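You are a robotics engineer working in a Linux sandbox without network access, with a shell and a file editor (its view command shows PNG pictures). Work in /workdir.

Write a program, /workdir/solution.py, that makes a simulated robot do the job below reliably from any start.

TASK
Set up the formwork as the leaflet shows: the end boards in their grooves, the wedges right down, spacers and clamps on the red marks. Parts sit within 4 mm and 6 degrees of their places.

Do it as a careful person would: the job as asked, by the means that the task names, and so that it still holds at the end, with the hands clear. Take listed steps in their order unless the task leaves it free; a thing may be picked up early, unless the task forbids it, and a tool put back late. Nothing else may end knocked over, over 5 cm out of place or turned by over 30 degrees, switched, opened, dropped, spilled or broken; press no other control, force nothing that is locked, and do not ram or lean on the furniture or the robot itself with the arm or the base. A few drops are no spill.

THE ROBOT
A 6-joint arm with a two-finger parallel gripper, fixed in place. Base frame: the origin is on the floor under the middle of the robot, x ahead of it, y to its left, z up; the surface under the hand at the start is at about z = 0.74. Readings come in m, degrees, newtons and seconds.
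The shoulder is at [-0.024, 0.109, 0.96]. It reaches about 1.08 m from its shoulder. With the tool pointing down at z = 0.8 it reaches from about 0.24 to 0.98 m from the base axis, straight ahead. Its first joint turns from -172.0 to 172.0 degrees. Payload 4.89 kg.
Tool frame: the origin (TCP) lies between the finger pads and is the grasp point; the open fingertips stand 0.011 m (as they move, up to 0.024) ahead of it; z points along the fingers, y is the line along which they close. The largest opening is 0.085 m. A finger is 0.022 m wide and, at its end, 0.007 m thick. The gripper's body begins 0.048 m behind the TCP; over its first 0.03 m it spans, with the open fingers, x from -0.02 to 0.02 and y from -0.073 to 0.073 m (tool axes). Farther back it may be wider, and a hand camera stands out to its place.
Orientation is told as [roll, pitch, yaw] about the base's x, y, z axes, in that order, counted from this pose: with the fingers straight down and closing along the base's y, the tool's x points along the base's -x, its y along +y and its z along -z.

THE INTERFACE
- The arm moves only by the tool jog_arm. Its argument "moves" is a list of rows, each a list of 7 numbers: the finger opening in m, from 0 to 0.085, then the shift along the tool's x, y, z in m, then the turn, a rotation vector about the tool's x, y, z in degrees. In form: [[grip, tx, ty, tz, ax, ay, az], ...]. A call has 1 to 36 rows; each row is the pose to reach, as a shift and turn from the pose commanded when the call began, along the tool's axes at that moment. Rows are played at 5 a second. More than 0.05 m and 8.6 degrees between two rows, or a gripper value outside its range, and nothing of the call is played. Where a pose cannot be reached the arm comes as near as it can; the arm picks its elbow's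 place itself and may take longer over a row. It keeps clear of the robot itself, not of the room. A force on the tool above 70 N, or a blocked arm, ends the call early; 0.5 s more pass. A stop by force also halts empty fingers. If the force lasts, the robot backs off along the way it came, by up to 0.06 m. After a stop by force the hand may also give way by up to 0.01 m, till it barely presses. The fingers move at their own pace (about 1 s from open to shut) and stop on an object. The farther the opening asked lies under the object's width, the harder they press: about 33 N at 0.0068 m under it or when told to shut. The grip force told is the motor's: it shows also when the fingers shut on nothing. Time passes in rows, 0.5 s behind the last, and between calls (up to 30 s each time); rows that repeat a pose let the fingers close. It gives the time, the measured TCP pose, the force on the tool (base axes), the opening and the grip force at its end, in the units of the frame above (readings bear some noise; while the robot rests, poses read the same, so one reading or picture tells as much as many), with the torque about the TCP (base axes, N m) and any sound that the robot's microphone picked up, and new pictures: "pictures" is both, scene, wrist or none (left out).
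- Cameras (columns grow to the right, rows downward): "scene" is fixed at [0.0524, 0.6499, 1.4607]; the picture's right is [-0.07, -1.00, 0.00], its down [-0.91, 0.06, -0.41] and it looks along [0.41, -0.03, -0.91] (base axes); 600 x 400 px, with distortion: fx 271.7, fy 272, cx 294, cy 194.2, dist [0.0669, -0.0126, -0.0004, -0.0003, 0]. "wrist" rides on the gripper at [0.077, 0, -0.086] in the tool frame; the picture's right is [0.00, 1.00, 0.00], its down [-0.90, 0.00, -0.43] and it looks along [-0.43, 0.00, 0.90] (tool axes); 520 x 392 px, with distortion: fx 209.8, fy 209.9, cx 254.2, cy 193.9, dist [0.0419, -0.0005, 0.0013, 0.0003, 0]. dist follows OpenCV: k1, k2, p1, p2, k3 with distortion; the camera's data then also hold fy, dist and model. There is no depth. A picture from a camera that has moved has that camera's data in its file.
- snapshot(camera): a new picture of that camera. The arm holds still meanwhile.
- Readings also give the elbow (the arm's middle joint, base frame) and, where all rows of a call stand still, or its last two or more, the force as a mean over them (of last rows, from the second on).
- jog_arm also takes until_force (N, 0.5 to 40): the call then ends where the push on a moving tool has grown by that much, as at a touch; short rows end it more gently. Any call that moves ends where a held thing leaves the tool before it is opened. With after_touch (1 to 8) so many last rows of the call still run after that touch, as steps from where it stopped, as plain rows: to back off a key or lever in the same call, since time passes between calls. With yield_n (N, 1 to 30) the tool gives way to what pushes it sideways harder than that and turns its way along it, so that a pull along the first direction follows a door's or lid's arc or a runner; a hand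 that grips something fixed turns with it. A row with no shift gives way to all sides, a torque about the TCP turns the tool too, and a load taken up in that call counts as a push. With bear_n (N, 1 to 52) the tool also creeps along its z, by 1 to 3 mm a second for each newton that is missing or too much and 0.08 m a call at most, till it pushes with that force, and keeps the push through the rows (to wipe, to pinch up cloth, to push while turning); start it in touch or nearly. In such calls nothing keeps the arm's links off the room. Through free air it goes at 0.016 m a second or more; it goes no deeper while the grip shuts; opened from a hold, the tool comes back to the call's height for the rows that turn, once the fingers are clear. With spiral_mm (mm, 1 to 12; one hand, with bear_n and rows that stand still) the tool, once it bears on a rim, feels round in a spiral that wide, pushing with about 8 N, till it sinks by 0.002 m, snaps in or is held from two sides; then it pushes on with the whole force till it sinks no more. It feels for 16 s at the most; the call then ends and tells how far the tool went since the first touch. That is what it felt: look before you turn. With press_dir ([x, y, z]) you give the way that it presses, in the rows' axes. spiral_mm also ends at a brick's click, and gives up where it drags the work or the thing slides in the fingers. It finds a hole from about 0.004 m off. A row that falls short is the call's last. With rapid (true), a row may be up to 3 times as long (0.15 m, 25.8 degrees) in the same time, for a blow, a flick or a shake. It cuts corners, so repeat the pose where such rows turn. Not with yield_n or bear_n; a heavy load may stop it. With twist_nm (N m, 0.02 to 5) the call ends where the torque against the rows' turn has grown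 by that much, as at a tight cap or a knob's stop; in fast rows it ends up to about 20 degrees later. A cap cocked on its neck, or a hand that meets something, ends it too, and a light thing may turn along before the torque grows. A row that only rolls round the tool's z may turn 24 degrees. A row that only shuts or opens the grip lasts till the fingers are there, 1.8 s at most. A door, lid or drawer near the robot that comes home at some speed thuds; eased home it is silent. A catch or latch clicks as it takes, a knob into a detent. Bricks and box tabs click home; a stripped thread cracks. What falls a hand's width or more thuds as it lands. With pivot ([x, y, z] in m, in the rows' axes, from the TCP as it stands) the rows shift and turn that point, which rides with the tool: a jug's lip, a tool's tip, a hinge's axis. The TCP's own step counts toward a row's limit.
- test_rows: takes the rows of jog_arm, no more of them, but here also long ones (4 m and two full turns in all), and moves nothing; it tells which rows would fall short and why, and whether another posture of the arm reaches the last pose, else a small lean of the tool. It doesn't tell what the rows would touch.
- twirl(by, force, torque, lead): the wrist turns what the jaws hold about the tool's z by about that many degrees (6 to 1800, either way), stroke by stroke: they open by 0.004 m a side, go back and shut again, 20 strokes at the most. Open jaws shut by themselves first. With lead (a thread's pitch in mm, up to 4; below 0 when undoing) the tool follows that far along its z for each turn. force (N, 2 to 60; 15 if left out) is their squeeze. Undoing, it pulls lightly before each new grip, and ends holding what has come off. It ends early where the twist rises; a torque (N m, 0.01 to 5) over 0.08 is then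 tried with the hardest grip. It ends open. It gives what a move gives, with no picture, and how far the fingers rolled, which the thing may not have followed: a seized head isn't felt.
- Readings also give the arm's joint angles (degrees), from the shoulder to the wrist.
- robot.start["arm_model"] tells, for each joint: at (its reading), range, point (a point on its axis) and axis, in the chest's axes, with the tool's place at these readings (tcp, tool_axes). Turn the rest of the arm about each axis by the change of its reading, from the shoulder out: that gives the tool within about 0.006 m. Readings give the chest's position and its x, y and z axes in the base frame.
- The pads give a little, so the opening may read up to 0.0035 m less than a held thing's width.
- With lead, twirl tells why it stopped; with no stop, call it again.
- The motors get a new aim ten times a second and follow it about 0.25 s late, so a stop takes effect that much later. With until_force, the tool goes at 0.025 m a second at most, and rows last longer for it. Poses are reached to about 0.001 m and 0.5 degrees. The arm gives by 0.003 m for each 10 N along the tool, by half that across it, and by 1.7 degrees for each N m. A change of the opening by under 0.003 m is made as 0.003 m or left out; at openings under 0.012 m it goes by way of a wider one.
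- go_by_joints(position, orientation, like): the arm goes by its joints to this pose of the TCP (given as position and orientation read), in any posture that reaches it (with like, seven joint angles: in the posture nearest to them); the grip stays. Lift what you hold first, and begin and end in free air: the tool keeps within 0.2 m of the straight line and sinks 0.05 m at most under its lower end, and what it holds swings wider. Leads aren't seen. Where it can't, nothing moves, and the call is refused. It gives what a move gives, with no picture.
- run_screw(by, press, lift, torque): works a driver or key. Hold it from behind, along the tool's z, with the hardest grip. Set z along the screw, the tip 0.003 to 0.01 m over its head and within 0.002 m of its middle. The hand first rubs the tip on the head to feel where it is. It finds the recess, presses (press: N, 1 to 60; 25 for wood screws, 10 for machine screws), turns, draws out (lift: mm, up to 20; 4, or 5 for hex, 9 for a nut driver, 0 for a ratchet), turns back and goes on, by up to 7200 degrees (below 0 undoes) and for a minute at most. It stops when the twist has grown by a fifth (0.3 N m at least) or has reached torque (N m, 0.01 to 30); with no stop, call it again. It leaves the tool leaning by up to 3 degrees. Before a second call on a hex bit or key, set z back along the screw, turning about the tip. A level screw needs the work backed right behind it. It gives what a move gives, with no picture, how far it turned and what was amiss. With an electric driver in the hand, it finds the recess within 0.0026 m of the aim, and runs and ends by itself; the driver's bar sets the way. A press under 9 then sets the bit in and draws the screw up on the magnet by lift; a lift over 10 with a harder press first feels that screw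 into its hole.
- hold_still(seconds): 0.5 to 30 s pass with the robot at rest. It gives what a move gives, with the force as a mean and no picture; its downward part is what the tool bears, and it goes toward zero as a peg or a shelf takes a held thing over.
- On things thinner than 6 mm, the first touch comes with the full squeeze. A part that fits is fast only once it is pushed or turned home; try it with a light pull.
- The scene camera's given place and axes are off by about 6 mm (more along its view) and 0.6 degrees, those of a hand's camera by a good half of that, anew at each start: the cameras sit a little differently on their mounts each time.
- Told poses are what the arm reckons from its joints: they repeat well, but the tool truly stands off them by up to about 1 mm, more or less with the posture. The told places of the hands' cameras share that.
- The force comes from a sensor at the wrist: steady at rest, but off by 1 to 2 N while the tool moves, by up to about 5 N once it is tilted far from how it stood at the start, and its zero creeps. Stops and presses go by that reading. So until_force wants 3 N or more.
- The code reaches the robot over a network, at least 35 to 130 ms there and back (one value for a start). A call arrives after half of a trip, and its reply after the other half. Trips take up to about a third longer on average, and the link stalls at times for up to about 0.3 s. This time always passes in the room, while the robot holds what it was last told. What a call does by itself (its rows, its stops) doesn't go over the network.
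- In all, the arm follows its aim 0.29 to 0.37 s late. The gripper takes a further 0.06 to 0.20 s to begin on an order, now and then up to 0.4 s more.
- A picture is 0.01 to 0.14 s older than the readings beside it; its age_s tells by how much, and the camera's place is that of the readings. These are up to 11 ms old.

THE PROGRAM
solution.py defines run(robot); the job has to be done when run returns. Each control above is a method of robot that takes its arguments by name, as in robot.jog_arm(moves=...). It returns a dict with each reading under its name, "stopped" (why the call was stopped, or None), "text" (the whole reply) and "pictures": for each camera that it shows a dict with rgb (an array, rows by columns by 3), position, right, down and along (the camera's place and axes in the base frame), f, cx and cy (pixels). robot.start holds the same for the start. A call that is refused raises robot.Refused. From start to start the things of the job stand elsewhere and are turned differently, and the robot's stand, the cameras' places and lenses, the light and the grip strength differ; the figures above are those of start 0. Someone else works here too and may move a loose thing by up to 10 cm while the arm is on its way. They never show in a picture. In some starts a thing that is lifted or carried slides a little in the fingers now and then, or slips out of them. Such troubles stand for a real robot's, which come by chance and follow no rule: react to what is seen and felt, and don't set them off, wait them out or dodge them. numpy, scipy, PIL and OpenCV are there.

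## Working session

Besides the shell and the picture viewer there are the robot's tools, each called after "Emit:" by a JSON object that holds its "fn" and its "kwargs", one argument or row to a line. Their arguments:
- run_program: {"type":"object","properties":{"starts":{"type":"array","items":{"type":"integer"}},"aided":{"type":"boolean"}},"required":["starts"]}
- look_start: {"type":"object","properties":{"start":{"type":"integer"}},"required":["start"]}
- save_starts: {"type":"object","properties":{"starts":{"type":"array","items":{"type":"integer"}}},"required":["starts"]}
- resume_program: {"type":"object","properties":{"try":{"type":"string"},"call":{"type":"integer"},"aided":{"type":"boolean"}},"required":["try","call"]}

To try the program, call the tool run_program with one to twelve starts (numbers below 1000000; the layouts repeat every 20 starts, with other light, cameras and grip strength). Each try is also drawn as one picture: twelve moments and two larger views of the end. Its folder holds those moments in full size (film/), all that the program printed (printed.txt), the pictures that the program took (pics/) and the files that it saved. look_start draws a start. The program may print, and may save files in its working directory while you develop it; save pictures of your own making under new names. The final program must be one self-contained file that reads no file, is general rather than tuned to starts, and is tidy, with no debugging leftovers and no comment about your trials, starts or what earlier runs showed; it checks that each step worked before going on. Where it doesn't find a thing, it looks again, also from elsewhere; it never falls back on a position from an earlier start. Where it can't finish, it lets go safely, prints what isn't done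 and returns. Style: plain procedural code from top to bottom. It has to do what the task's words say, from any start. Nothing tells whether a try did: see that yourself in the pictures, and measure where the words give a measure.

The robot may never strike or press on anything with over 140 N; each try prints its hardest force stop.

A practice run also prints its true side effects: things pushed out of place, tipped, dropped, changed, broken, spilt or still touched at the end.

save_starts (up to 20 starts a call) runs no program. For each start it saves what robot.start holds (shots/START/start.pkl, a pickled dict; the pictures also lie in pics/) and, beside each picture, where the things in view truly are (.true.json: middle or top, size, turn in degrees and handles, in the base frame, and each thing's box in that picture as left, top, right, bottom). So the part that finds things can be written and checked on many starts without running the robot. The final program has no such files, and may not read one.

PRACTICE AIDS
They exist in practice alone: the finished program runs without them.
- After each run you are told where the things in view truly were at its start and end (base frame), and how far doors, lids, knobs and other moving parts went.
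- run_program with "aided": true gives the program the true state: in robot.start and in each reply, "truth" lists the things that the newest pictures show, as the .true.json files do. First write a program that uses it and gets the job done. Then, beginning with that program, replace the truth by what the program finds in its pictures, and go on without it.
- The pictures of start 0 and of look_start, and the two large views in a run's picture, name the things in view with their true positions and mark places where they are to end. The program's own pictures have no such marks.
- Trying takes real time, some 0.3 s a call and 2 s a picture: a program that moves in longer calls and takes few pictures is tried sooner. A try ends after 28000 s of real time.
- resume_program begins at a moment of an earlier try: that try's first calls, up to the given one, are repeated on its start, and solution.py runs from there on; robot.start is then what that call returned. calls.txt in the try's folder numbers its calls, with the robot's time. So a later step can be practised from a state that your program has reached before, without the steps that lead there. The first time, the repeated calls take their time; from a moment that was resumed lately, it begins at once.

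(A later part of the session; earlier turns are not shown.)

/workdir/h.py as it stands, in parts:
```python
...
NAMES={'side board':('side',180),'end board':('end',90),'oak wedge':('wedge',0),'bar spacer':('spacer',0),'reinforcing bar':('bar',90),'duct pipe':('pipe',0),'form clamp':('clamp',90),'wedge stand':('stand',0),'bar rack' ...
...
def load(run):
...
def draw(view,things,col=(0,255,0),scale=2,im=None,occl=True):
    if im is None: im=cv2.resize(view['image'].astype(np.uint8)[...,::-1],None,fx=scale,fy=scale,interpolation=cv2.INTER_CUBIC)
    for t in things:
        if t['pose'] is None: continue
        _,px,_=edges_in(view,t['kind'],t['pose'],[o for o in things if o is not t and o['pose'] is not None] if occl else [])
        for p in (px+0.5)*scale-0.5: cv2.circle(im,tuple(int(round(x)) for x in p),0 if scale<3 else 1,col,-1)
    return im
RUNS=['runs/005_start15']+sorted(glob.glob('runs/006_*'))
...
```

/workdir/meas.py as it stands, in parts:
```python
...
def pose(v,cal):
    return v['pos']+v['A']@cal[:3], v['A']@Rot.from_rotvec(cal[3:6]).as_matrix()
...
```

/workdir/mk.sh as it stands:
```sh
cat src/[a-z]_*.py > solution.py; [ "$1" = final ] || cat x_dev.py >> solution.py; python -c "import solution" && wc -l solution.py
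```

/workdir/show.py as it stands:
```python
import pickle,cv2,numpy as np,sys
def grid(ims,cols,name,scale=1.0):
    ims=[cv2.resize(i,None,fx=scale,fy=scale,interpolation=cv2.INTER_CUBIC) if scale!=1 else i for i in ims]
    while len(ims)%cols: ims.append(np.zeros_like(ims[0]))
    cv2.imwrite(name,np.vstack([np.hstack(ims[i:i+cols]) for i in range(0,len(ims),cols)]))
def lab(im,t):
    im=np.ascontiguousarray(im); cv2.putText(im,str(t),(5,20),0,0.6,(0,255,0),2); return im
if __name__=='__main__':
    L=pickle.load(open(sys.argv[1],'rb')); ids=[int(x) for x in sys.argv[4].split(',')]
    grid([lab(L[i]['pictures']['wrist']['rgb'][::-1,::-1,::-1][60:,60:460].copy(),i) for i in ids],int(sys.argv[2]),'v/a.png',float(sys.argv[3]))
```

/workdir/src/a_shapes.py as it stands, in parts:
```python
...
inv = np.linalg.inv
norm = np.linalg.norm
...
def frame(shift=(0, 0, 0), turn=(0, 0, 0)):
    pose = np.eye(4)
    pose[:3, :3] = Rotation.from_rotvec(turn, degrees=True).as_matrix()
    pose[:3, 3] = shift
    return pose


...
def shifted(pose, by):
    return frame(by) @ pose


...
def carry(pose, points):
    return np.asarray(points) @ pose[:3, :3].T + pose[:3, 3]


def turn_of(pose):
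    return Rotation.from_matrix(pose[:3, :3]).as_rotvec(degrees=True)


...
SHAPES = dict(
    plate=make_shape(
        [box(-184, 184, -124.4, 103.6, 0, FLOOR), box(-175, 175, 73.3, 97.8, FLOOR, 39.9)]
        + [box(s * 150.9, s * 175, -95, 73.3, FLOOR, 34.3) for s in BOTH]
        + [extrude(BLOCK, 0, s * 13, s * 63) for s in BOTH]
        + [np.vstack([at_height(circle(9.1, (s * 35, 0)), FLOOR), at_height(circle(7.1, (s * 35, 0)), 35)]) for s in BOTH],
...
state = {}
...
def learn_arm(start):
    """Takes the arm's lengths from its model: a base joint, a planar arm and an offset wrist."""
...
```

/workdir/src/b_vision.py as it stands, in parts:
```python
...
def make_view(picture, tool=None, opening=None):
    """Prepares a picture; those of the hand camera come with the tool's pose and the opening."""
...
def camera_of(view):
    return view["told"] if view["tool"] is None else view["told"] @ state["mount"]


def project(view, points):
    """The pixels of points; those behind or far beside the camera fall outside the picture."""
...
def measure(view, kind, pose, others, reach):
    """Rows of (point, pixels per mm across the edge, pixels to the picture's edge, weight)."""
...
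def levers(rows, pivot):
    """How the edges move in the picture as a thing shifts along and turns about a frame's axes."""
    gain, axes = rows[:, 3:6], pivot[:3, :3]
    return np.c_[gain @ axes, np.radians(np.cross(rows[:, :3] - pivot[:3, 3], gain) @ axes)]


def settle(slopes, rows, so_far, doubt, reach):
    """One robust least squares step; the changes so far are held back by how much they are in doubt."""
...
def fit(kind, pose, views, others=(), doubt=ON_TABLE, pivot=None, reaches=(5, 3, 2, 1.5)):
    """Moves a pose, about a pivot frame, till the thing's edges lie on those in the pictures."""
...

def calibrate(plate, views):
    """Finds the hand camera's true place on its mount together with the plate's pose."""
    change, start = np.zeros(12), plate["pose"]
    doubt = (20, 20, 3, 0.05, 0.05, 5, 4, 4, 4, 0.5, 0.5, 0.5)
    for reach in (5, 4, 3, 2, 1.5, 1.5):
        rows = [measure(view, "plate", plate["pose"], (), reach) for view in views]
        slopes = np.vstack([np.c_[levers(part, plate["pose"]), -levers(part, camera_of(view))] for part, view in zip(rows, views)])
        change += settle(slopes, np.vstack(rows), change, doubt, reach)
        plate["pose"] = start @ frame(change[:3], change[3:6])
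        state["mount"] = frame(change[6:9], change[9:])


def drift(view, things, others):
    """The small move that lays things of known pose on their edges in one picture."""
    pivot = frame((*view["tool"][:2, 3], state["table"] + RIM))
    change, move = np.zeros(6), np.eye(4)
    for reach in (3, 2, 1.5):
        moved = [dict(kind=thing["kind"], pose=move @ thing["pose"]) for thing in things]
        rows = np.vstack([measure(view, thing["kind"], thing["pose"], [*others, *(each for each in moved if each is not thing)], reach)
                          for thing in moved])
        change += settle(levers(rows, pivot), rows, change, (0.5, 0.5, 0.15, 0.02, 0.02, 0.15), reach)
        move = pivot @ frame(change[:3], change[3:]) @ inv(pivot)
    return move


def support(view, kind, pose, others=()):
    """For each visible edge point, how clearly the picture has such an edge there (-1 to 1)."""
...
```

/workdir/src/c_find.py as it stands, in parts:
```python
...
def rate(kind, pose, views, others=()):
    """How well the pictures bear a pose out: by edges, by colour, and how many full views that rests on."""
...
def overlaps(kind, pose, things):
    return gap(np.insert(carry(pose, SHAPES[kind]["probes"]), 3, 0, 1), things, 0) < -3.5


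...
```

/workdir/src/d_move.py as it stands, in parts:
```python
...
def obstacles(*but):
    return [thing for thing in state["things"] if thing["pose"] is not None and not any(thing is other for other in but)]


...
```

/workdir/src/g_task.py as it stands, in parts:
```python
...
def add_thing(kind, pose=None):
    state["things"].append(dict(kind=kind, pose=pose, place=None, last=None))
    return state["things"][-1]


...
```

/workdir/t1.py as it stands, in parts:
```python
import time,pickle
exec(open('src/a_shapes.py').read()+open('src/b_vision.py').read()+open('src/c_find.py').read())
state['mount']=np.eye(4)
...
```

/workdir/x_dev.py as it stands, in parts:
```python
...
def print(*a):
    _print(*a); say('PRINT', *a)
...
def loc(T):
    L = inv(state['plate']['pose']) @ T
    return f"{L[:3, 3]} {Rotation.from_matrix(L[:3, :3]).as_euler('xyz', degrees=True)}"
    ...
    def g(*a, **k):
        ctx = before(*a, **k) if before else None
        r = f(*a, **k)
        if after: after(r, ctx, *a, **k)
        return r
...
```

View /workdir/v/a.png

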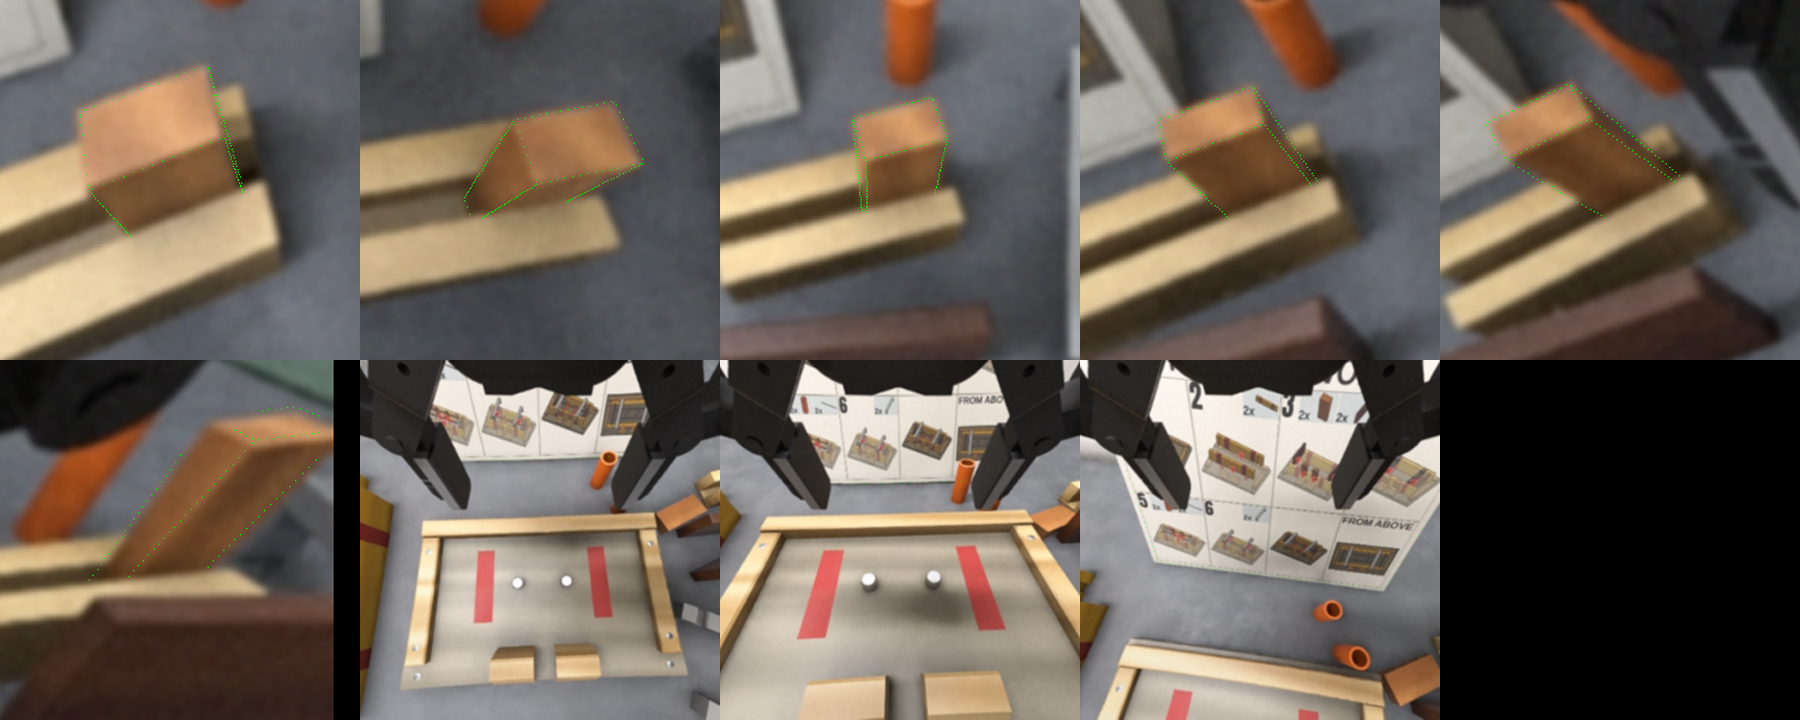

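```bash
cd /workdir && cat > t9.py <<'E'
exec(open('h.py').read())
for run in [RUNS[int(a)] for a in sys.argv[1:]]:
    V,plate,TT=load(run); state['things']=[]; state['plate']=add_thing('plate',plate['pose'])
    for t in TT:
        if t['tilt']<10 and t['kind'] not in('leaflet','rack'): add_thing(t['kind'],t['pose'])
    TH=obstacles(); n=len(TH)
    for t in TH[1:]: t['pose']=fit(t['kind'],t['pose'],V,obstacles(t))
    base=[(v['focal'].copy(),v['centre'].copy(),np.array(v['dist'],float)) for v in V]
    for lens in (0,1):
        N=6*n+10; so=np.zeros(N)
        doubt=np.r_[np.tile((5,5,1,.02,.02,2),n),2,2,2,.4,.4,.4,np.array((3,3,3,.02))*(1 if lens else 1e-5)]
        for reach in (4,3,2,2,1.5):
            R=[];S=[];I=[]
            for vi,v in enumerate(V):
                for i,t in enumerate(TH):
                    r=measure(v,t['kind'],t['pose'],obstacles(t),reach)
                    if not len(r): continue
                    s=np.zeros((len(r),N)); s[:,6*i:6*i+6]=levers(r,t['pose']); s[:,6*n:6*n+6]=-levers(r,camera_of(v))
                    px=project(v,r[:,:3]); C=camera_of(v); loc=carry(inv(C),r[:,:3]); g=r[:,3:6]@C[:3,:2]; nr=g/norm(g,axis=1,keepdims=True)
                    xy=(px-v['centre'])/v['focal']; s[:,-4]=(xy*nr).sum(1); s[:,-3:-1]=nr; s[:,-1]=s[:,-4]*v['focal'][0]*(xy**2).sum(1)
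                    R.append(r);S.append(s);I+= [vi]*len(r)
            R=np.vstack(R);S=np.vstack(S); d=settle(S,R,so,doubt,reach); so+=d
            for i,t in enumerate(TH): t['pose']=t['pose']@frame(d[6*i:6*i+3],d[6*i+3:6*i+6])
            state['mount']=state['mount']@frame(d[6*n:6*n+3],d[6*n+3:6*n+6])
            for v,b in zip(V,base): v['focal']=b[0]+so[-4]; v['centre']=b[1]+so[-3:-1]; v['dist']=b[2]+(so[-1],0,0,0,0)
        I=np.array(I); res=R[:,6]-S@d
        print(run[-7:],lens,'mount',state['mount'][:3,3],turn_of(state['mount']),'lens',so[-4:-1],round(so[-1],4),'z',TH[0]['pose'][2,3].round(1),'mad',np.median(abs(res)).round(3),np.array([np.median(abs(res[I==i])) for i in range(len(V))]),flush=True)
E
(python t9.py 0 1 2 > /tmp/a.txt 2>&1 & python t9.py 4 5 6 > /tmp/b.txt 2>&1; wait; cat /tmp/a.txt /tmp/b.txt)
```

```text
start15 0 mount [ 1.41  3.08 -1.93] [0.26 0.05 0.16] lens [ 0. -0. -0.] 0.0 z 739.3 mad 0.289 [0.24 0.33 0.29 0.22 0.26 0.28 0.31 0.29 0.27 0.35 0.3  0.34 0.31 0.38 0.27]
start15 1 mount [ 0.95  2.88 -2.31] [0.27 0.05 0.17] lens [ 0.46 -0.4  -0.09] 0.0006 z 739.1 mad 0.282 [0.24 0.31 0.29 0.22 0.25 0.28 0.3  0.25 0.27 0.34 0.29 0.34 0.29 0.38 0.26]
_start0 0 mount [-0.59 -1.45 -4.65] [ 0.38 -0.03 -0.01] lens [ 0. -0. -0.] 0.0 z 739.7 mad 0.192 [0.15 0.17 0.16 0.17 0.2  0.17 0.26 0.2  0.18 0.21 0.25 0.2  0.21 0.22 0.19]
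_start0 1 mount [-0.81 -1.54 -5.08] [ 0.39 -0.02 -0.  ] lens [ 0.41 -0.15 -0.07] 0.0006 z 739.5 mad 0.186 [0.15 0.17 0.14 0.16 0.2  0.16 0.27 0.17 0.16 0.21 0.23 0.2  0.21 0.23 0.19]
start12 0 mount [2.27 3.59 6.93] [-0.23  0.31 -0.33] lens [ 0. -0.  0.] 0.0 z 738.9 mad 0.286 [0.28 0.28 0.29 0.3  0.28 0.25 0.24 0.33 0.27 0.3  0.3  0.35 0.29 0.29 0.26]
start12 1 mount [2.06 3.64 6.53] [-0.22  0.32 -0.32] lens [ 0.33 -0.13  0.08] 0.0015 z 738.7 mad 0.281 [0.28 0.27 0.27 0.29 0.27 0.26 0.24 0.3  0.25 0.28 0.29 0.36 0.28 0.29 0.28]
_start3 0 mount [ 3.38 -2.79 -4.41] [-0.17 -0.12  0.02] lens [ 0. -0. -0.] 0.0 z 739.4 mad 0.231 [0.19 0.2  0.17 0.17 0.25 0.25 0.22 0.25 0.24 0.26 0.31 0.3  0.25 0.24 0.21]
_start3 1 mount [ 2.99 -2.92 -4.6 ] [-0.15 -0.12  0.02] lens [ 0.24 -0.34 -0.13] 0.0006 z 739.2 mad 0.227 [0.18 0.2  0.17 0.17 0.25 0.24 0.22 0.23 0.21 0.26 0.3  0.31 0.24 0.25 0.21]
_start7 0 mount [-2.38  0.67 -5.26] [ 0.1   0.01 -0.12] lens [ 0. -0. -0.] 0.0 z 739.3 mad 0.276 [0.23 0.29 0.24 0.25 0.26 0.25 0.3  0.39 0.25 0.27 0.35 0.28 0.33 0.27 0.27]
_start7 1 mount [-2.73  0.66 -6.07] [ 0.09  0.02 -0.11] lens [ 0.72 -0.24  0.1 ] 0.001 z 739.1 mad 0.267 [0.24 0.25 0.24 0.23 0.26 0.25 0.32 0.35 0.23 0.26 0.34 0.28 0.33 0.28 0.27]
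_start9 0 mount [-0.6  -2.17 -3.77] [-0.03  0.27  0.07] lens [ 0. -0. -0.] 0.0 z 740.3 mad 0.319 [0.32 0.33 0.28 0.26 0.31 0.32 0.26 0.39 0.35 0.32 0.36 0.35 0.33 0.3  0.35]
_start9 1 mount [-1.38 -2.25 -3.55] [0.01 0.25 0.08] lens [-0.16 -0.74 -0.18] 0.0006 z 740.2 mad 0.314 [0.32 0.31 0.27 0.25 0.31 0.31 0.26 0.4  0.34 0.3  0.36 0.35 0.31 0.31 0.33]
```

```bash
cd /workdir && cat > t10.py <<'E'
exec(open('h.py').read())
for run in RUNS:
    V,plate,TT=load(run); print(run[-7:],state['mount'][:3,3],turn_of(state['mount']),plate['pose'][:3,3],np.array([rate('plate',plate['pose'],[v])[0] for v in V[:5]]))
    state['things']=[];state['plate']=add_thing('plate',plate['pose'])
    for v in V[:5]: print('    ',drift(v,[state['plate']],())[:3,:]@np.r_[plate['pose'][:3,3],1]-plate['pose'][:3,3],end='')
    print()
E
python t10.py
```

```text
start15 [ 0.95  3.07 -1.83] [ 0.28  0.2  -0.14] [619.73  59.19 739.3 ] [0.84 0.87 0.85 0.86 0.81]
     [ 0.01 -0.18 -0.13]     [-0.1   0.08  0.09]     [ 0.05  0.21 -0.01]     [ 0.01 -0.06 -0.04]     [ 0.04 -0.01 -0.03]
_start0 [-0.85 -1.37 -4.62] [0.42 0.01 0.05] [430.87 587.44 739.58] [0.85 0.88 0.87 0.87 0.83]
     [ 0.04  0.06 -0.02]     [-0.06  0.03 -0.01]     [ 0.04 -0.02  0.02]     [ 0.07  0.01 -0.02]     [-0.02 -0.12  0.01]
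start12 [2.53 3.82 6.71] [-0.19  0.15  0.08] [502.3  516.67 739.  ] [0.85 0.88 0.86 0.85 0.83]
     [ 0.07  0.12 -0.06]     [-0.1  -0.01  0.22]     [ 0.01  0.01 -0.01]     [ 0.19 -0.04 -0.23]     [-0.12 -0.07 -0.04]
start16 [-1.46  2.13  4.06] [ 0.11 -0.3   0.05] [619.7 111.4 739.5] [0.87 0.91 0.87 0.88 0.84]
     [-0.   -0.01 -0.09]     [ 0.02  0.   -0.01]     [-0.07 -0.11  0.1 ]     [ 0.04  0.04 -0.02]     [-0.01  0.04  0.06]
_start3 [ 1.89 -1.12 -3.24] [-0.06 -0.08  0.09] [504.01 515.08 739.28] [0.86 0.88 0.71 0.51 0.57]
     [-0.08 -0.08 -0.28]     [-0.03 -0.06  0.11]     [-1.79  1.99 -0.09]     [-3.29  1.03 -0.34]     [-2.08 -2.05  0.02]
_start7 [-2.37  0.87 -4.88] [ 0.18 -0.07  0.18] [501.86 586.21 738.92] [0.81 0.83 0.84 0.84 0.78]
     [-0.07  0.    0.02]     [ 0.18  0.15 -0.08]     [ 0.05  0.09 -0.  ]     [ 0.03 -0.04 -0.14]     [ 0.14 -0.1   0.02]
_start9 [-0.73 -2.   -3.96] [-0.02  0.31 -0.04] [432.66 657.1  740.6 ] [0.79 0.82 0.83 0.82 0.77]
     [ 0.08  0.04 -0.06]     [-0.07  0.11  0.13]     [ 0.15 -0.21 -0.08]     [ 0.04  0.03 -0.01]     [-0.14 -0.08  0.03]
```

```bash
cd /workdir && python - <<'E'
s=open('src/b_vision.py').read()
a=s.index('def calibrate'); b=s.index('def drift')
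s=s[:a]+'''def rows_from_afar(view, pose):
    """Rows like those of measure() for a plate that may lie many pixels off in a picture."""
    fits = [fit("plate", shifted(pose, (x, y, 0)), [view], (), (10, 10, 10, 0.2, 0.2, 1), reaches=(4, 3, 2))
            for x in (-7, 0, 7) for y in (-7, 0, 7)]
    seen = max(fits, key=lambda each: support(view, "plate", each).sum())
    rows = measure(view, "plate", seen, (), 2)
    rows[:, 6] += (rows[:, 3:6] * (rows[:, :3] - carry(pose @ inv(seen), rows[:, :3]))).sum(1)
    return rows


def calibrate(plate, views):
    """Finds the hand camera's true place on its mount together with the plate's pose."""
    change, start = np.zeros(12), plate["pose"]
    doubt = (20, 20, 3, 0.05, 0.05, 5, 4, 4, 4, 0.5, 0.5, 0.5)
    for reach in (20, 10, 3, 2, 1.5, 1.5):
        rows = [rows_from_afar(view, plate["pose"]) if reach > 5 else measure(view, "plate", plate["pose"], (), reach) for view in views]
        slopes = np.vstack([np.c_[levers(part, plate["pose"]), -levers(part, camera_of(view))] for part, view in zip(rows, views)])
        change += settle(slopes, np.vstack(rows), change, doubt, reach)
        plate["pose"] = start @ frame(change[:3], change[3:6])
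        state["mount"] = frame(change[6:9], change[9:])


'''+s[b:]
open('src/b_vision.py','w').write(s)
s=open('src/c_find.py').read()
s=s.replace("things, 0) < -3.5","things, 0) < -2.8")
open('src/c_find.py','w').write(s)
E
sed -i '/for v in V\[:5\]: print/d;/^    print()/d' t10.py; time python t10.py; sh mk.sh
```

```text
start15 [ 0.95  3.08 -1.83] [ 0.29  0.2  -0.14] [619.73  59.18 739.29] [0.84 0.87 0.85 0.86 0.81]
_start0 [-0.85 -1.37 -4.62] [0.42 0.01 0.05] [430.87 587.44 739.58] [0.85 0.88 0.87 0.87 0.83]
start12 [2.52 3.82 6.71] [-0.19  0.16  0.07] [502.3  516.67 739.  ] [0.85 0.88 0.86 0.85 0.83]
start16 [-1.46  2.13  4.06] [ 0.11 -0.3   0.05] [619.7  111.4  739.49] [0.87 0.91 0.87 0.88 0.84]
_start3 [ 3.42 -2.56 -4.33] [-0.1  -0.14  0.06] [502.01 515.08 739.32] [0.86 0.88 0.86 0.87 0.82]
_start7 [-2.5   0.67 -5.21] [ 0.13 -0.04  0.18] [501.91 586.22 739.09] [0.81 0.84 0.83 0.84 0.78]
_start9 [-0.74 -2.01 -3.96] [-0.02  0.31 -0.04] [432.67 657.1  740.59] [0.79 0.82 0.83 0.82 0.77]
1424 solution.py
real	0m19.011s
user	0m19.039s
sys	0m0.092s
```

Emit:
{"fn": "run_program", "kwargs": {
  "starts": [1],
  "aided": true
}}

```text
start 1: the program ran to its end; ended at 353 s after 167 calls; force stops 0; side effects: form end1 is still touched; form end2 is still touched; picture: runs/007_start1/film.png
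truly, at the start (base frame, m): side board middle [0.599, 0.136, 0.775], turned 169.0 degrees; end board middle [0.551, -0.335, 0.775], turned 3.0 degrees; oak wedge middle [0.747, -0.252, 0.782], turned 30.0 degrees; bar spacer middle [0.367, -0.351, 0.753], turned -39.0 degrees; reinforcing bar middle [0.54, 0.362, 0.757], turned -75.0 degrees; duct pipe middle [0.811, -0.287, 0.775], turned 147.0 degrees; form clamp middle [0.63, -0.473, 0.761], turned -83.0 degrees; side board middle [0.641, 0.229, 0.775], turned 3.0 degrees; end board middle [0.68, -0.333, 0.775], turned -6.0 degrees; oak wedge middle [0.788, -0.431, 0.788], turned -95.0 degrees; bar spacer middle [0.491, -0.296, 0.753], turned -66.0 degrees; reinforcing bar middle [0.55, 0.322, 0.757], turned -75.0 degrees; duct pipe middle [0.422, -0.509, 0.775], turned -42.0 degrees; form clamp middle [0.663, -0.569, 0.761], turned -86.0 degrees; wedge stand middle [0.791, -0.397, 0.758], turned -95.0 degrees
truly, at the end (base frame, m): side board middle [0.556, -0.089, 0.796], turned 90.0 degrees; end board middle [0.264, -0.468, 0.798], turned 44.0 degrees; oak wedge middle [0.747, -0.252, 0.782], turned 30.0 degrees; bar spacer middle [0.367, -0.351, 0.753], turned -39.0 degrees; reinforcing bar middle [0.54, 0.362, 0.757], turned -75.0 degrees; duct pipe middle [0.811, -0.287, 0.775], turned 147.0 degrees; form clamp middle [0.63, -0.473, 0.761], turned -83.0 degrees; side board middle [0.674, -0.089, 0.784], turned -90.0 degrees; end board middle [0.299, -0.494, 0.842], turned 0.0 degrees; oak wedge middle [0.788, -0.431, 0.788], turned -95.0 degrees; reinforcing bar middle [0.55, 0.322, 0.757], turned -75.0 degrees; duct pipe middle [0.422, -0.509, 0.775], turned -42.0 degrees; form clamp middle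 [0.663, -0.569, 0.761], turned -86.0 degrees
end board: the part does not keep still in the fingers
end board: things are not where they were
end board: there is no clear way for the hand
Stopped: the hand was stopped on its way
Not done: end board, end board, wedge, wedge, spacer, spacer, bar, bar, pipe, pipe, clamp, clamp
```

```bash
cd /workdir; cat runs/007_start1/trace.txt
```

```text
[40 c13 p6] search 2s 
      leaflet [-126.   326.4    0. ] [-0.   0.   6.2] lacking []
[72 c33 p16] search 36s lacking []
[72 c33 p16] === fill ('side', 1)
[72 c33 p16] take [-318.3   20.8   -0. ] [ -0.   -0.1 -87.4] cost 0.4 grasp [ 0.  -0.  72.3] slant 0 36.8 
[120 c40 p17]   taken 20.8 38.9 [ 0.4 -0.4 -3. ]
[125 c42 p18]   inhand [-0.5  0.3 -0.1][-0.2 -0.5  0.1]
[127 c44 p19]   inhand [ 0.3  0.  -0.4][ 0.  -0.1 -0.1]
[128 c45 p19]   lined [-0.1 -0.   0.1][ 0. -0. -0.] goal [-0.  62.6 21. ] [  0.   0. 180.]
[132 c46 p19]   lower False [-0.6  1.   9.2][ 0.1  0.6 -0.3] [-0.1  0.  -2.2]
[133 c48 p20]   inhand [-0.3 -0.1 -0.1][ 0.   0.8 -0. ]
[135 c50 p21]   inhand [-0.3 -0.1  0.1][ 0.   0.  -0.1]
[136 c51 p21]   lined [-0.  -0.1  0.1][ 0.  -0.  -0.1] goal [-0.  62.6 21. ] [  0.   0. 180.]
[139 c52 p21]   lower False [-0.2  0.6 11.2][-0.1 -0.2  0.3] [ 0.1  0.  -2.3]
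[141 c54 p22]   inhand [-0.6  0.1  0.6][-0.1  0.3  0. ]
[142 c56 p23]   inhand [ 0.2 -0.   0.1][ 0.   0.2 -0. ]
[144 c57 p23]   lined [-0.8  0.8  0. ][-0.  -0.  -0.1] goal [-0.  62.6 21. ] [  0.   0. 180.]
[147 c58 p23]   lower False [-0.4  1.7 11.1][0.1 0.3 0.2] [ 0.5  0.2 -2.8]
[148 c60 p24]   inhand [-1.1  0.  -0.6][-0.   0.7 -0. ]
[150 c62 p25]   inhand [ 0.3 -0.1  0.8][ 0.   0.3 -0. ]
[151 c63 p25]   lined [ 0.8 -0.7  0.1][ 0.  -0.  -0.1] goal [-0.  62.6 21. ] [  0.   0. 180.]
[155 c64 p25]   lower True [-0.2  0.3 -0. ][-0.3 -0.5 -0.2] [-0.1 -0.2 -2.4]
[166 c70 p27]   inspect side ('side', 1) [ 0.3 -0.2  0.1][-0.1  0.   0. ]
[166 c70 p27] === fill ('side', -1)
[166 c70 p27] take [-226.   -21.1    0.2] [ 0.  -0.  78.8] cost 0.4 grasp [-0.   0.  72.3] slant 0 36.8 
[179 c77 p28]   taken 20.8 38.3 [ 0.4 -0.2 -2.4]
[184 c79 p29]   inhand [-0.3 -0.1 -1. ][ 0.   0.3 -0.1]
[186 c81 p30]   inhand [ 0.3  0.  -1.1][-0.  -0.4  0.1]
[187 c82 p30]   lined [-0.   0.2 -0. ][ 0. -0. -0.] goal [  0.  -64.6  21. ] [0. 0. 0.]
[192 c83 p30]   lower True [-0.7  0.7 -0.7][-0.2  0.1  0.3] [ 0.5 -0.7 -2.1]
[202 c89 p32]   inspect side ('side', -1) [-0.3 -2.   0.1][-0.   0.   0.1]
[202 c89 p32] === fill ('end', 1)
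[202 c89 p32] take [244.9 -69.   -0. ] [-0.  -0.   2.8] cost 0.4 grasp [-0.   0.  72.5] slant 0 30.8 
[218 c96 p33]   taken 14.9 38.7 [ 0.6 -0.2 -1.5]
[224 c98 p34]   inhand [-5.1 -0.3 -5.2][-0.3  6.1  0.1]
[225 c100 p35]   inhand [-3.5 -0.3 -1.6][-0.   2.6 -0. ]
[226 c102 p36]   inhand [3.2 0.  2.9][-0.2 -2.8  0.2]
[228 c104 p37]   inhand [-3.   0.2 -0.6][-0.   2.  -0.1]
[229 c105 p37]   lined [-0.1  0.1 -0.2][-0.  0. -0.] goal [124.6  -0.9  21. ] [ 0.  0. 90.]
[240 c107 p37]   lower False [ 0.3  0.5 11. ][ 0.1  0.  -0.2] [ 1.4 -0.3  0.8]
[242 c109 p38]   inhand [-4.9  0.6 -8.6][0.4 4.4 0.2]
[244 c111 p39]   inhand [-2.5  0.8 -9.1][0.4 3.7 0.2]
[245 c113 p40]   inhand [-5.8  1.4  1.2][1.1 3.5 0.4]
[247 c115 p41]   inhand [-5.5  2.1 -0.9][1.5 4.5 1. ]
[248 c117 p42]   inhand [-4.7  0.5 -4.6][ 0.5  5.  -0.3]
[248 c117 p42] PRINT end board: the part does not keep still in the fingers
[258 c121 p43]   inhand [ -8.7  -0.7 -10.4][-0.2 10.1  0.1]
[265 c123 p44]   inhand [-2.6 -0.1 -5.9][-0.2  4.8  0.1]
[266 c125 p45]   inhand [ 2.9 -0.2  2.8][-0.2 -1.4  0.1]
[268 c126 p45]   lined [ 0. -0.  0.][0. 0. 0.] goal [ 400. -320.   -0.] [-0.  0. 45.]
[271 c127 p45]   lower True [ 0.6 -1.1 -3.2][-0.3 -0.2  0.2] [ 0.7  1.7 -1.4]
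[274 c129 p45] === fill ('end', 1)
[274 c129 p45] take [ 400. -320.   -0.] [-0.  0. 45.] cost 0.3 grasp [-0.   0.  72.5] slant 0 30.8 
[277 c131 p46]   review end LOST [ 400. -320.   -0.] [-0.  0. 45.]
[277 c131 p46] PRINT end board: things are not where they were
[277 c131 p46] === fill ('end', 1)
[290 c137 p49] search 1s lacking ['end']
[326 c157 p59] search 3s 
      end [243.   59.8   0. ] [ -0.   -0.  174.1] lacking []
[326 c157 p59] take [243.   59.8   0. ] [ -0.   -0.  174.1] cost 0.5 grasp [-0.   0.  72.5] slant 0 30.8 
[345 c164 p60]   taken 14.9 38.8 [ 0.7 -0.5 -1.4]
[345 c164 p60] PRINT end board: there is no clear way for the hand
[353 c167 p60] PRINT Stopped: the hand was stopped on its way
[353 c167 p60] PRINT Not done: end board, end board, wedge, wedge, spacer, spacer, bar, bar, pipe, pipe, clamp, clamp
[353 c167 p60] END ('side', 1) [ 0.3 -0.2  0.2][-0.2  0.1  0. ]
[353 c167 p60] END ('side', -1) [-0.3 -2.   0.1][-0.   0.   0.1]
[353 c167 p60] cpu 57
```

View /workdir/runs/007_start1/film.png

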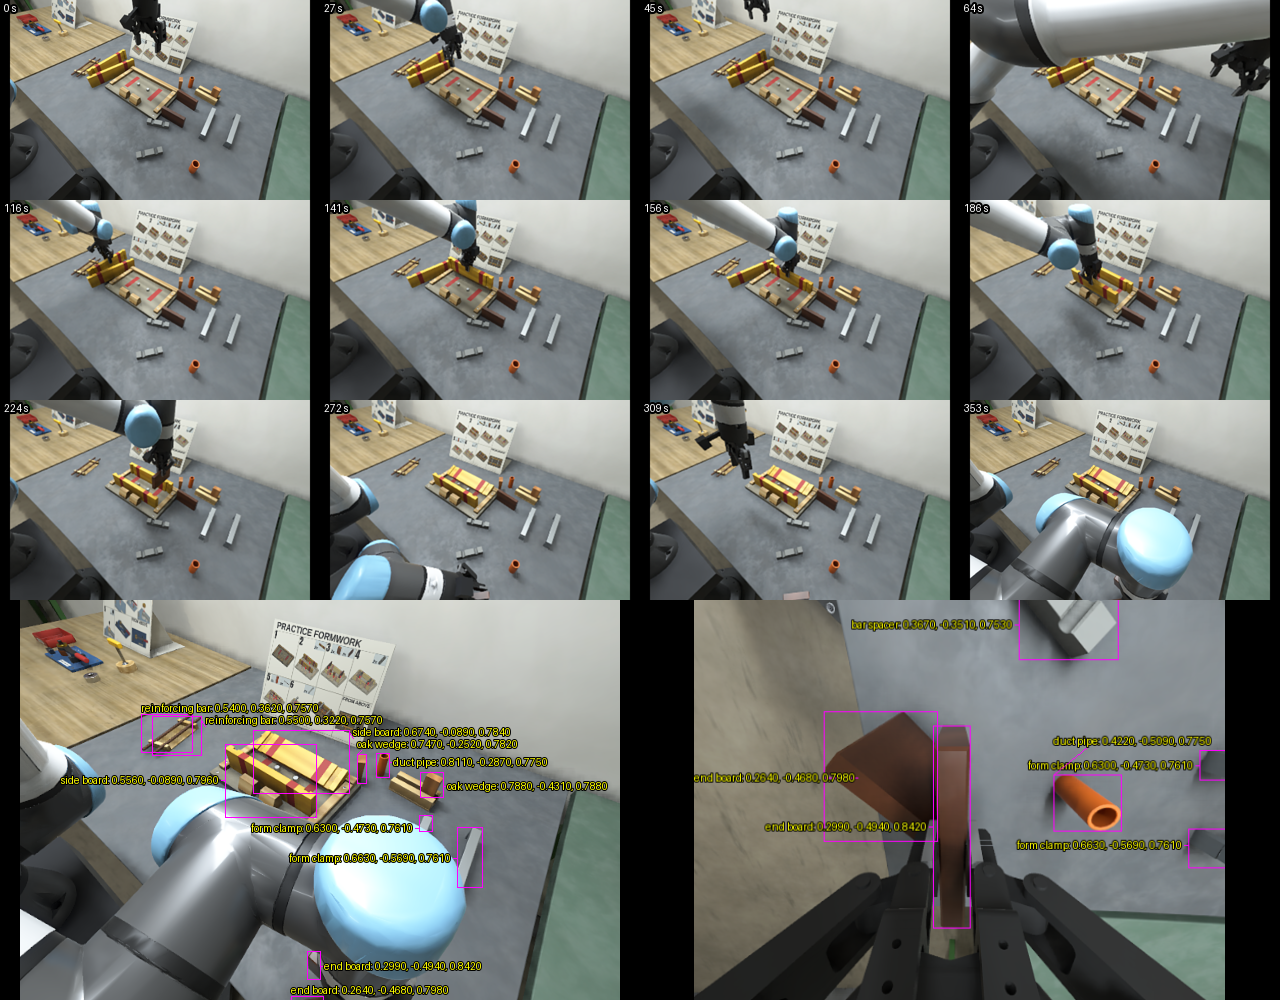

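```bash
cd /workdir && cat >> h.py <<'E'
def getlog(run):
    global D; D=pickle.load(open(run+'/log.pkl','rb')); S=pickle.load(open(f"shots/{int(run.split('start')[1])%20}/start.pkl",'rb')); learn_arm(S); return D['log']
def at(L,i):
    e=L[i]; state.update(mount=e['mount'],table=e['table'],things=[dict(t) for t in e['things']],tool=e['tool'],aim=e['tool'],opening=e['opening'],held=e['held'] and dict(e['held']),grip=e.get('grip',85))
    state['plate']=state['things'][0] if state['things'] else None
    return make_view(e['pic'],e['tool'],e['opening']) if e['camera']=='wrist' else make_view(e['pic'])
def tile(L,i,scale=2,crop=None,over=True,heldpose=None):
    v=at(L,i); im=cv2.resize(L[i]['pic']['rgb'][...,::-1],None,fx=scale,fy=scale,interpolation=cv2.INTER_CUBIC); h=state['held']
    if over:
        im=draw(v,[t for t in obstacles() if t['kind']!='wall'],scale=scale,im=im)
        if h: im=draw(v,[dict(kind=h['thing']['kind'],pose=state['tool']@(h['pose'] if heldpose is None else heldpose))],(255,255,0),scale,im)
    im=im[::-1,::-1]
    if crop: im=im[int(crop[2]*scale):int(crop[3]*scale),int(crop[0]*scale):int(crop[1]*scale)]
    return lab(im.copy(),i)
E
cat > ov.py <<'E'
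exec(open('h.py').read())
L=getlog(glob.glob('runs/'+sys.argv[1]+'*')[0]); sc=float(sys.argv[3]); crop=eval(sys.argv[5]) if len(sys.argv)>5 else None
grid([tile(L,abs(int(i)),sc,crop,not i.startswith('-')) for i in sys.argv[4].split(',')],int(sys.argv[2]),'v/a.png')
E
python ov.py 007 6 2.5 18,-33,33,34,36,37 '(205,325,0,392)'
```

```text
(no output)
```

View /workdir/v/a.png

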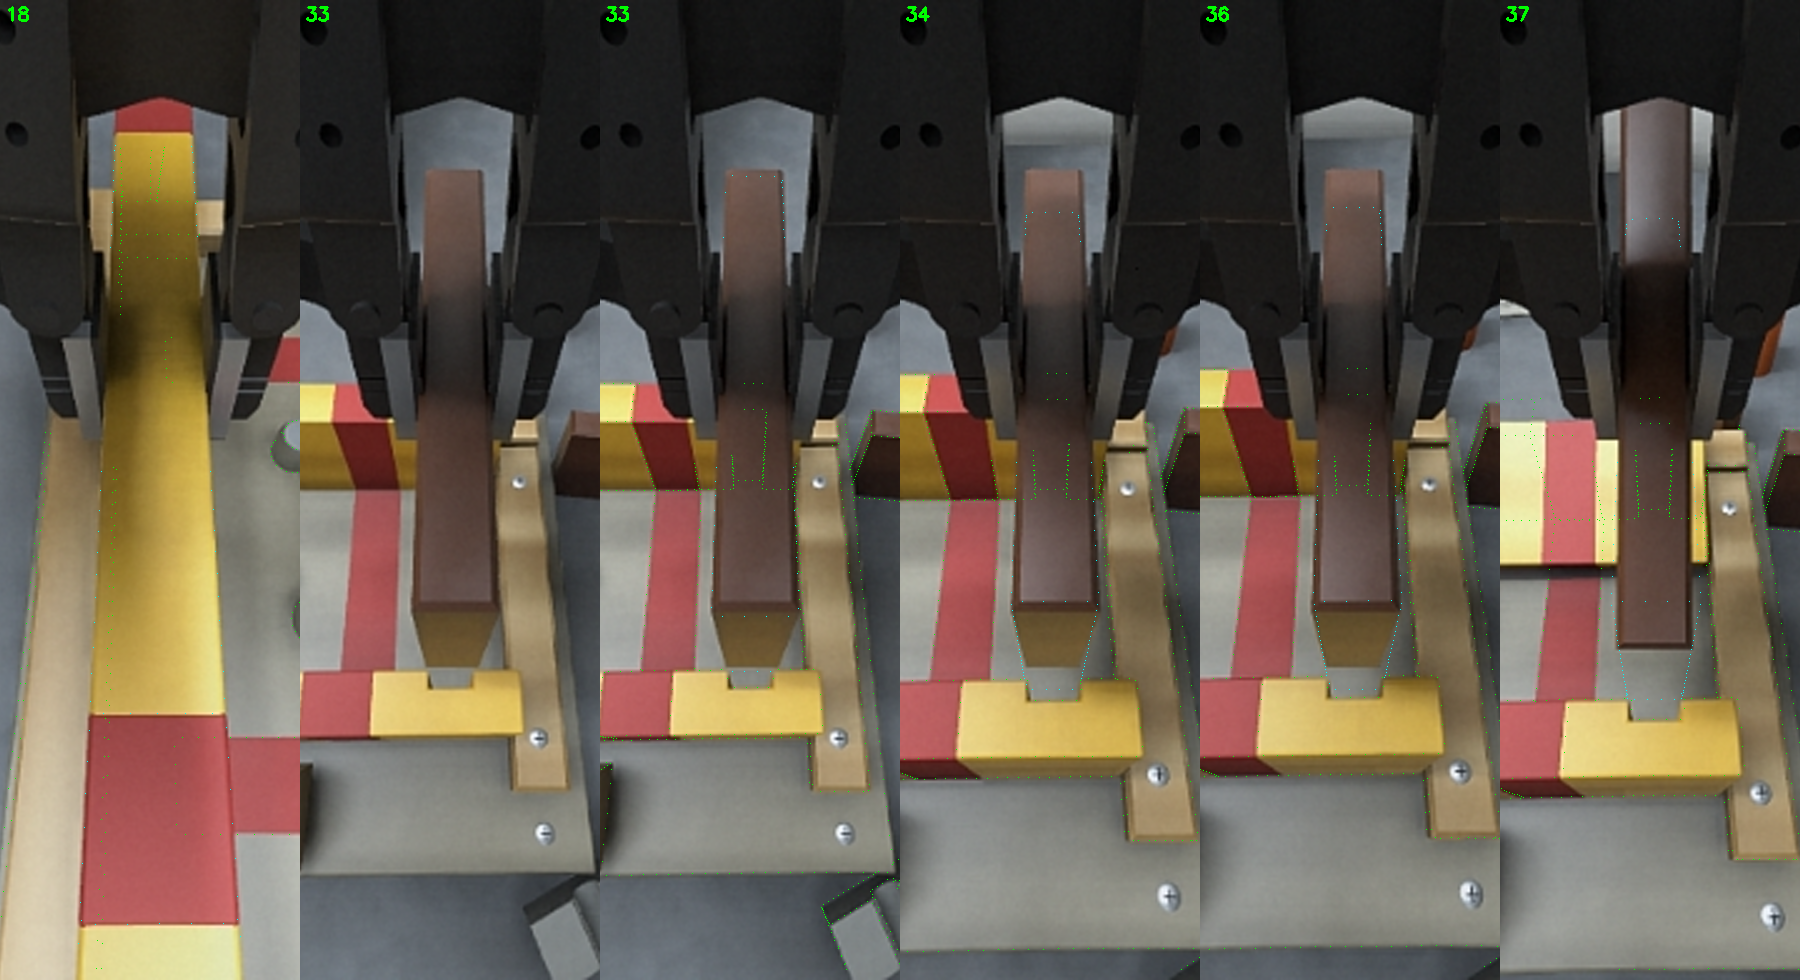

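```bash
cd /workdir && cat > t11.py <<'E'
exec(open('h.py').read())
L=getlog('runs/007_start1')
print(L[20]['mount'][:3,3],turn_of(L[20]['mount']),L[20]['table'],L[20]['things'][0]['pose'][:3,3])
for i,j in ((17,17),(18,17),(28,28),(29,28),(33,33),(34,33),(35,33)):
    v=at(L,i); h=L[j]['held']; k=h['thing']['kind']; T=state['tool']@h['pose']; c=carry(T,SHAPES[k]['middle'])
    t=min([t for t in L[i]['truth'] if NAMES[t['name']][0]==k],key=lambda t:norm(np.array(t['centre'])*1000-c))
    print(i,k,'model',c,'truth',t['centre'],t['tilt'],t['foot_top_z'],'tool',state['tool'][:3,3])
    r=measure(v,k,T,(),4); loc=carry(inv(T),r[:,:3]); g=r[:,3:6]@T[:3,:3]; cross=abs(g[:,1])<0.3*norm(g,axis=1)
    for key in sorted({(round(x,1),round(z,1)) for x,_,z in loc[cross]}):
        m=cross&(abs(loc[:,0]-key[0])<.1)&(abs(loc[:,2]-key[1])<.1); s=np.sign(g[m,0])
        if m.sum()>1: print('      cross',np.array(key),m.sum(),'off px',np.median(r[m,6]*s).round(2),'gain',np.median(g[m]*s[:,None],0))
E
python t11.py; python ov.py 007 4 9 -33,-34,33,32 '(238,284,225,290)'
```

```text
[ 1.84 -0.14  0.55] [-0.36 -0.43 -0.21] 739.9126872341535 [619.53 -89.94 739.91]
17 side model [679.03 -90.4  857.39] truth [0.679, -0.091, 0.858] 0 [0.823, 0.893] tool [679.1 -90.4 894.8]
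      cross [72.6 69.8] 5 off px -3.42 gain [ 2.9  -0.   -0.12]
      cross [97.4 69.8] 5 off px -3.96 gain [ 4.09 -0.    0.99]
18 side model [679.4  -89.86 827.6 ] truth [0.679, -0.091, 0.828] 1 [0.791, 0.865] tool [679.6 -89.4 865. ]
      cross [72.6 69.8] 5 off px -2.96 gain [ 2.9   0.   -0.12]
      cross [97.4 69.8] 5 off px -3.47 gain [4.09 0.   0.98]
28 side model [555.57 -89.37 857.89] truth [0.555, -0.089, 0.857] 1 [0.822, 0.893] tool [555.7 -89.5 895.3]
      cross [-97.4  69.8] 5 off px 0.86 gain [ 4.08 -0.   -0.97]
      cross [-72.6  69.8] 5 off px 0.06 gain [ 2.9  -0.    0.13]
29 side model [555.73 -89.43 829.29] truth [0.556, -0.09, 0.829] 1 [0.793, 0.864] tool [555.8 -89.5 866.7]
      cross [-97.4  69.8] 5 off px 1.47 gain [ 4.1  -0.   -0.99]
      cross [-72.6  69.8] 5 off px 0.42 gain [ 2.91 -0.    0.12]
33 end model [ 617.3  -215.13  904.88] truth [0.619, -0.215, 0.906] 0 [0.871, 0.941] tool [ 617.3 -215.2  942.6]
      cross [-57.4   0. ] 4 off px 1.82 gain [ 1.47 -0.    0.19]
      cross [-57.4  69.5] 4 off px 1.8 gain [ 2.37 -0.    0.54]
      cross [57.4 69.5] 4 off px 2.61 gain [1.01 0.   1.55]
34 end model [ 618.54 -214.23  881.5 ] truth [0.62, -0.215, 0.883] 6 [0.841, 0.924] tool [ 614.4 -214.4  919. ]
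      cross [-57.4   0. ] 4 off px 1.92 gain [ 1.47 -0.    0.19]
      cross [-57.4  69.5] 4 off px 1.92 gain [ 2.38 -0.    0.55]
      cross [57.4 69.5] 4 off px 2.16 gain [1.02 0.   1.56]
35 end model [ 619.77 -214.65  882.12] truth [0.621, -0.215, 0.883] 9 [0.84, 0.927] tool [ 614.  -214.8  919.4]
      cross [-57.4   0. ] 4 off px 1.74 gain [ 1.47 -0.    0.19]
      cross [-57.4  69.5] 4 off px 1.8 gain [ 2.38 -0.    0.55]
      cross [57.4 69.5] 4 off px 2.24 gain [1.02 0.   1.56]
```

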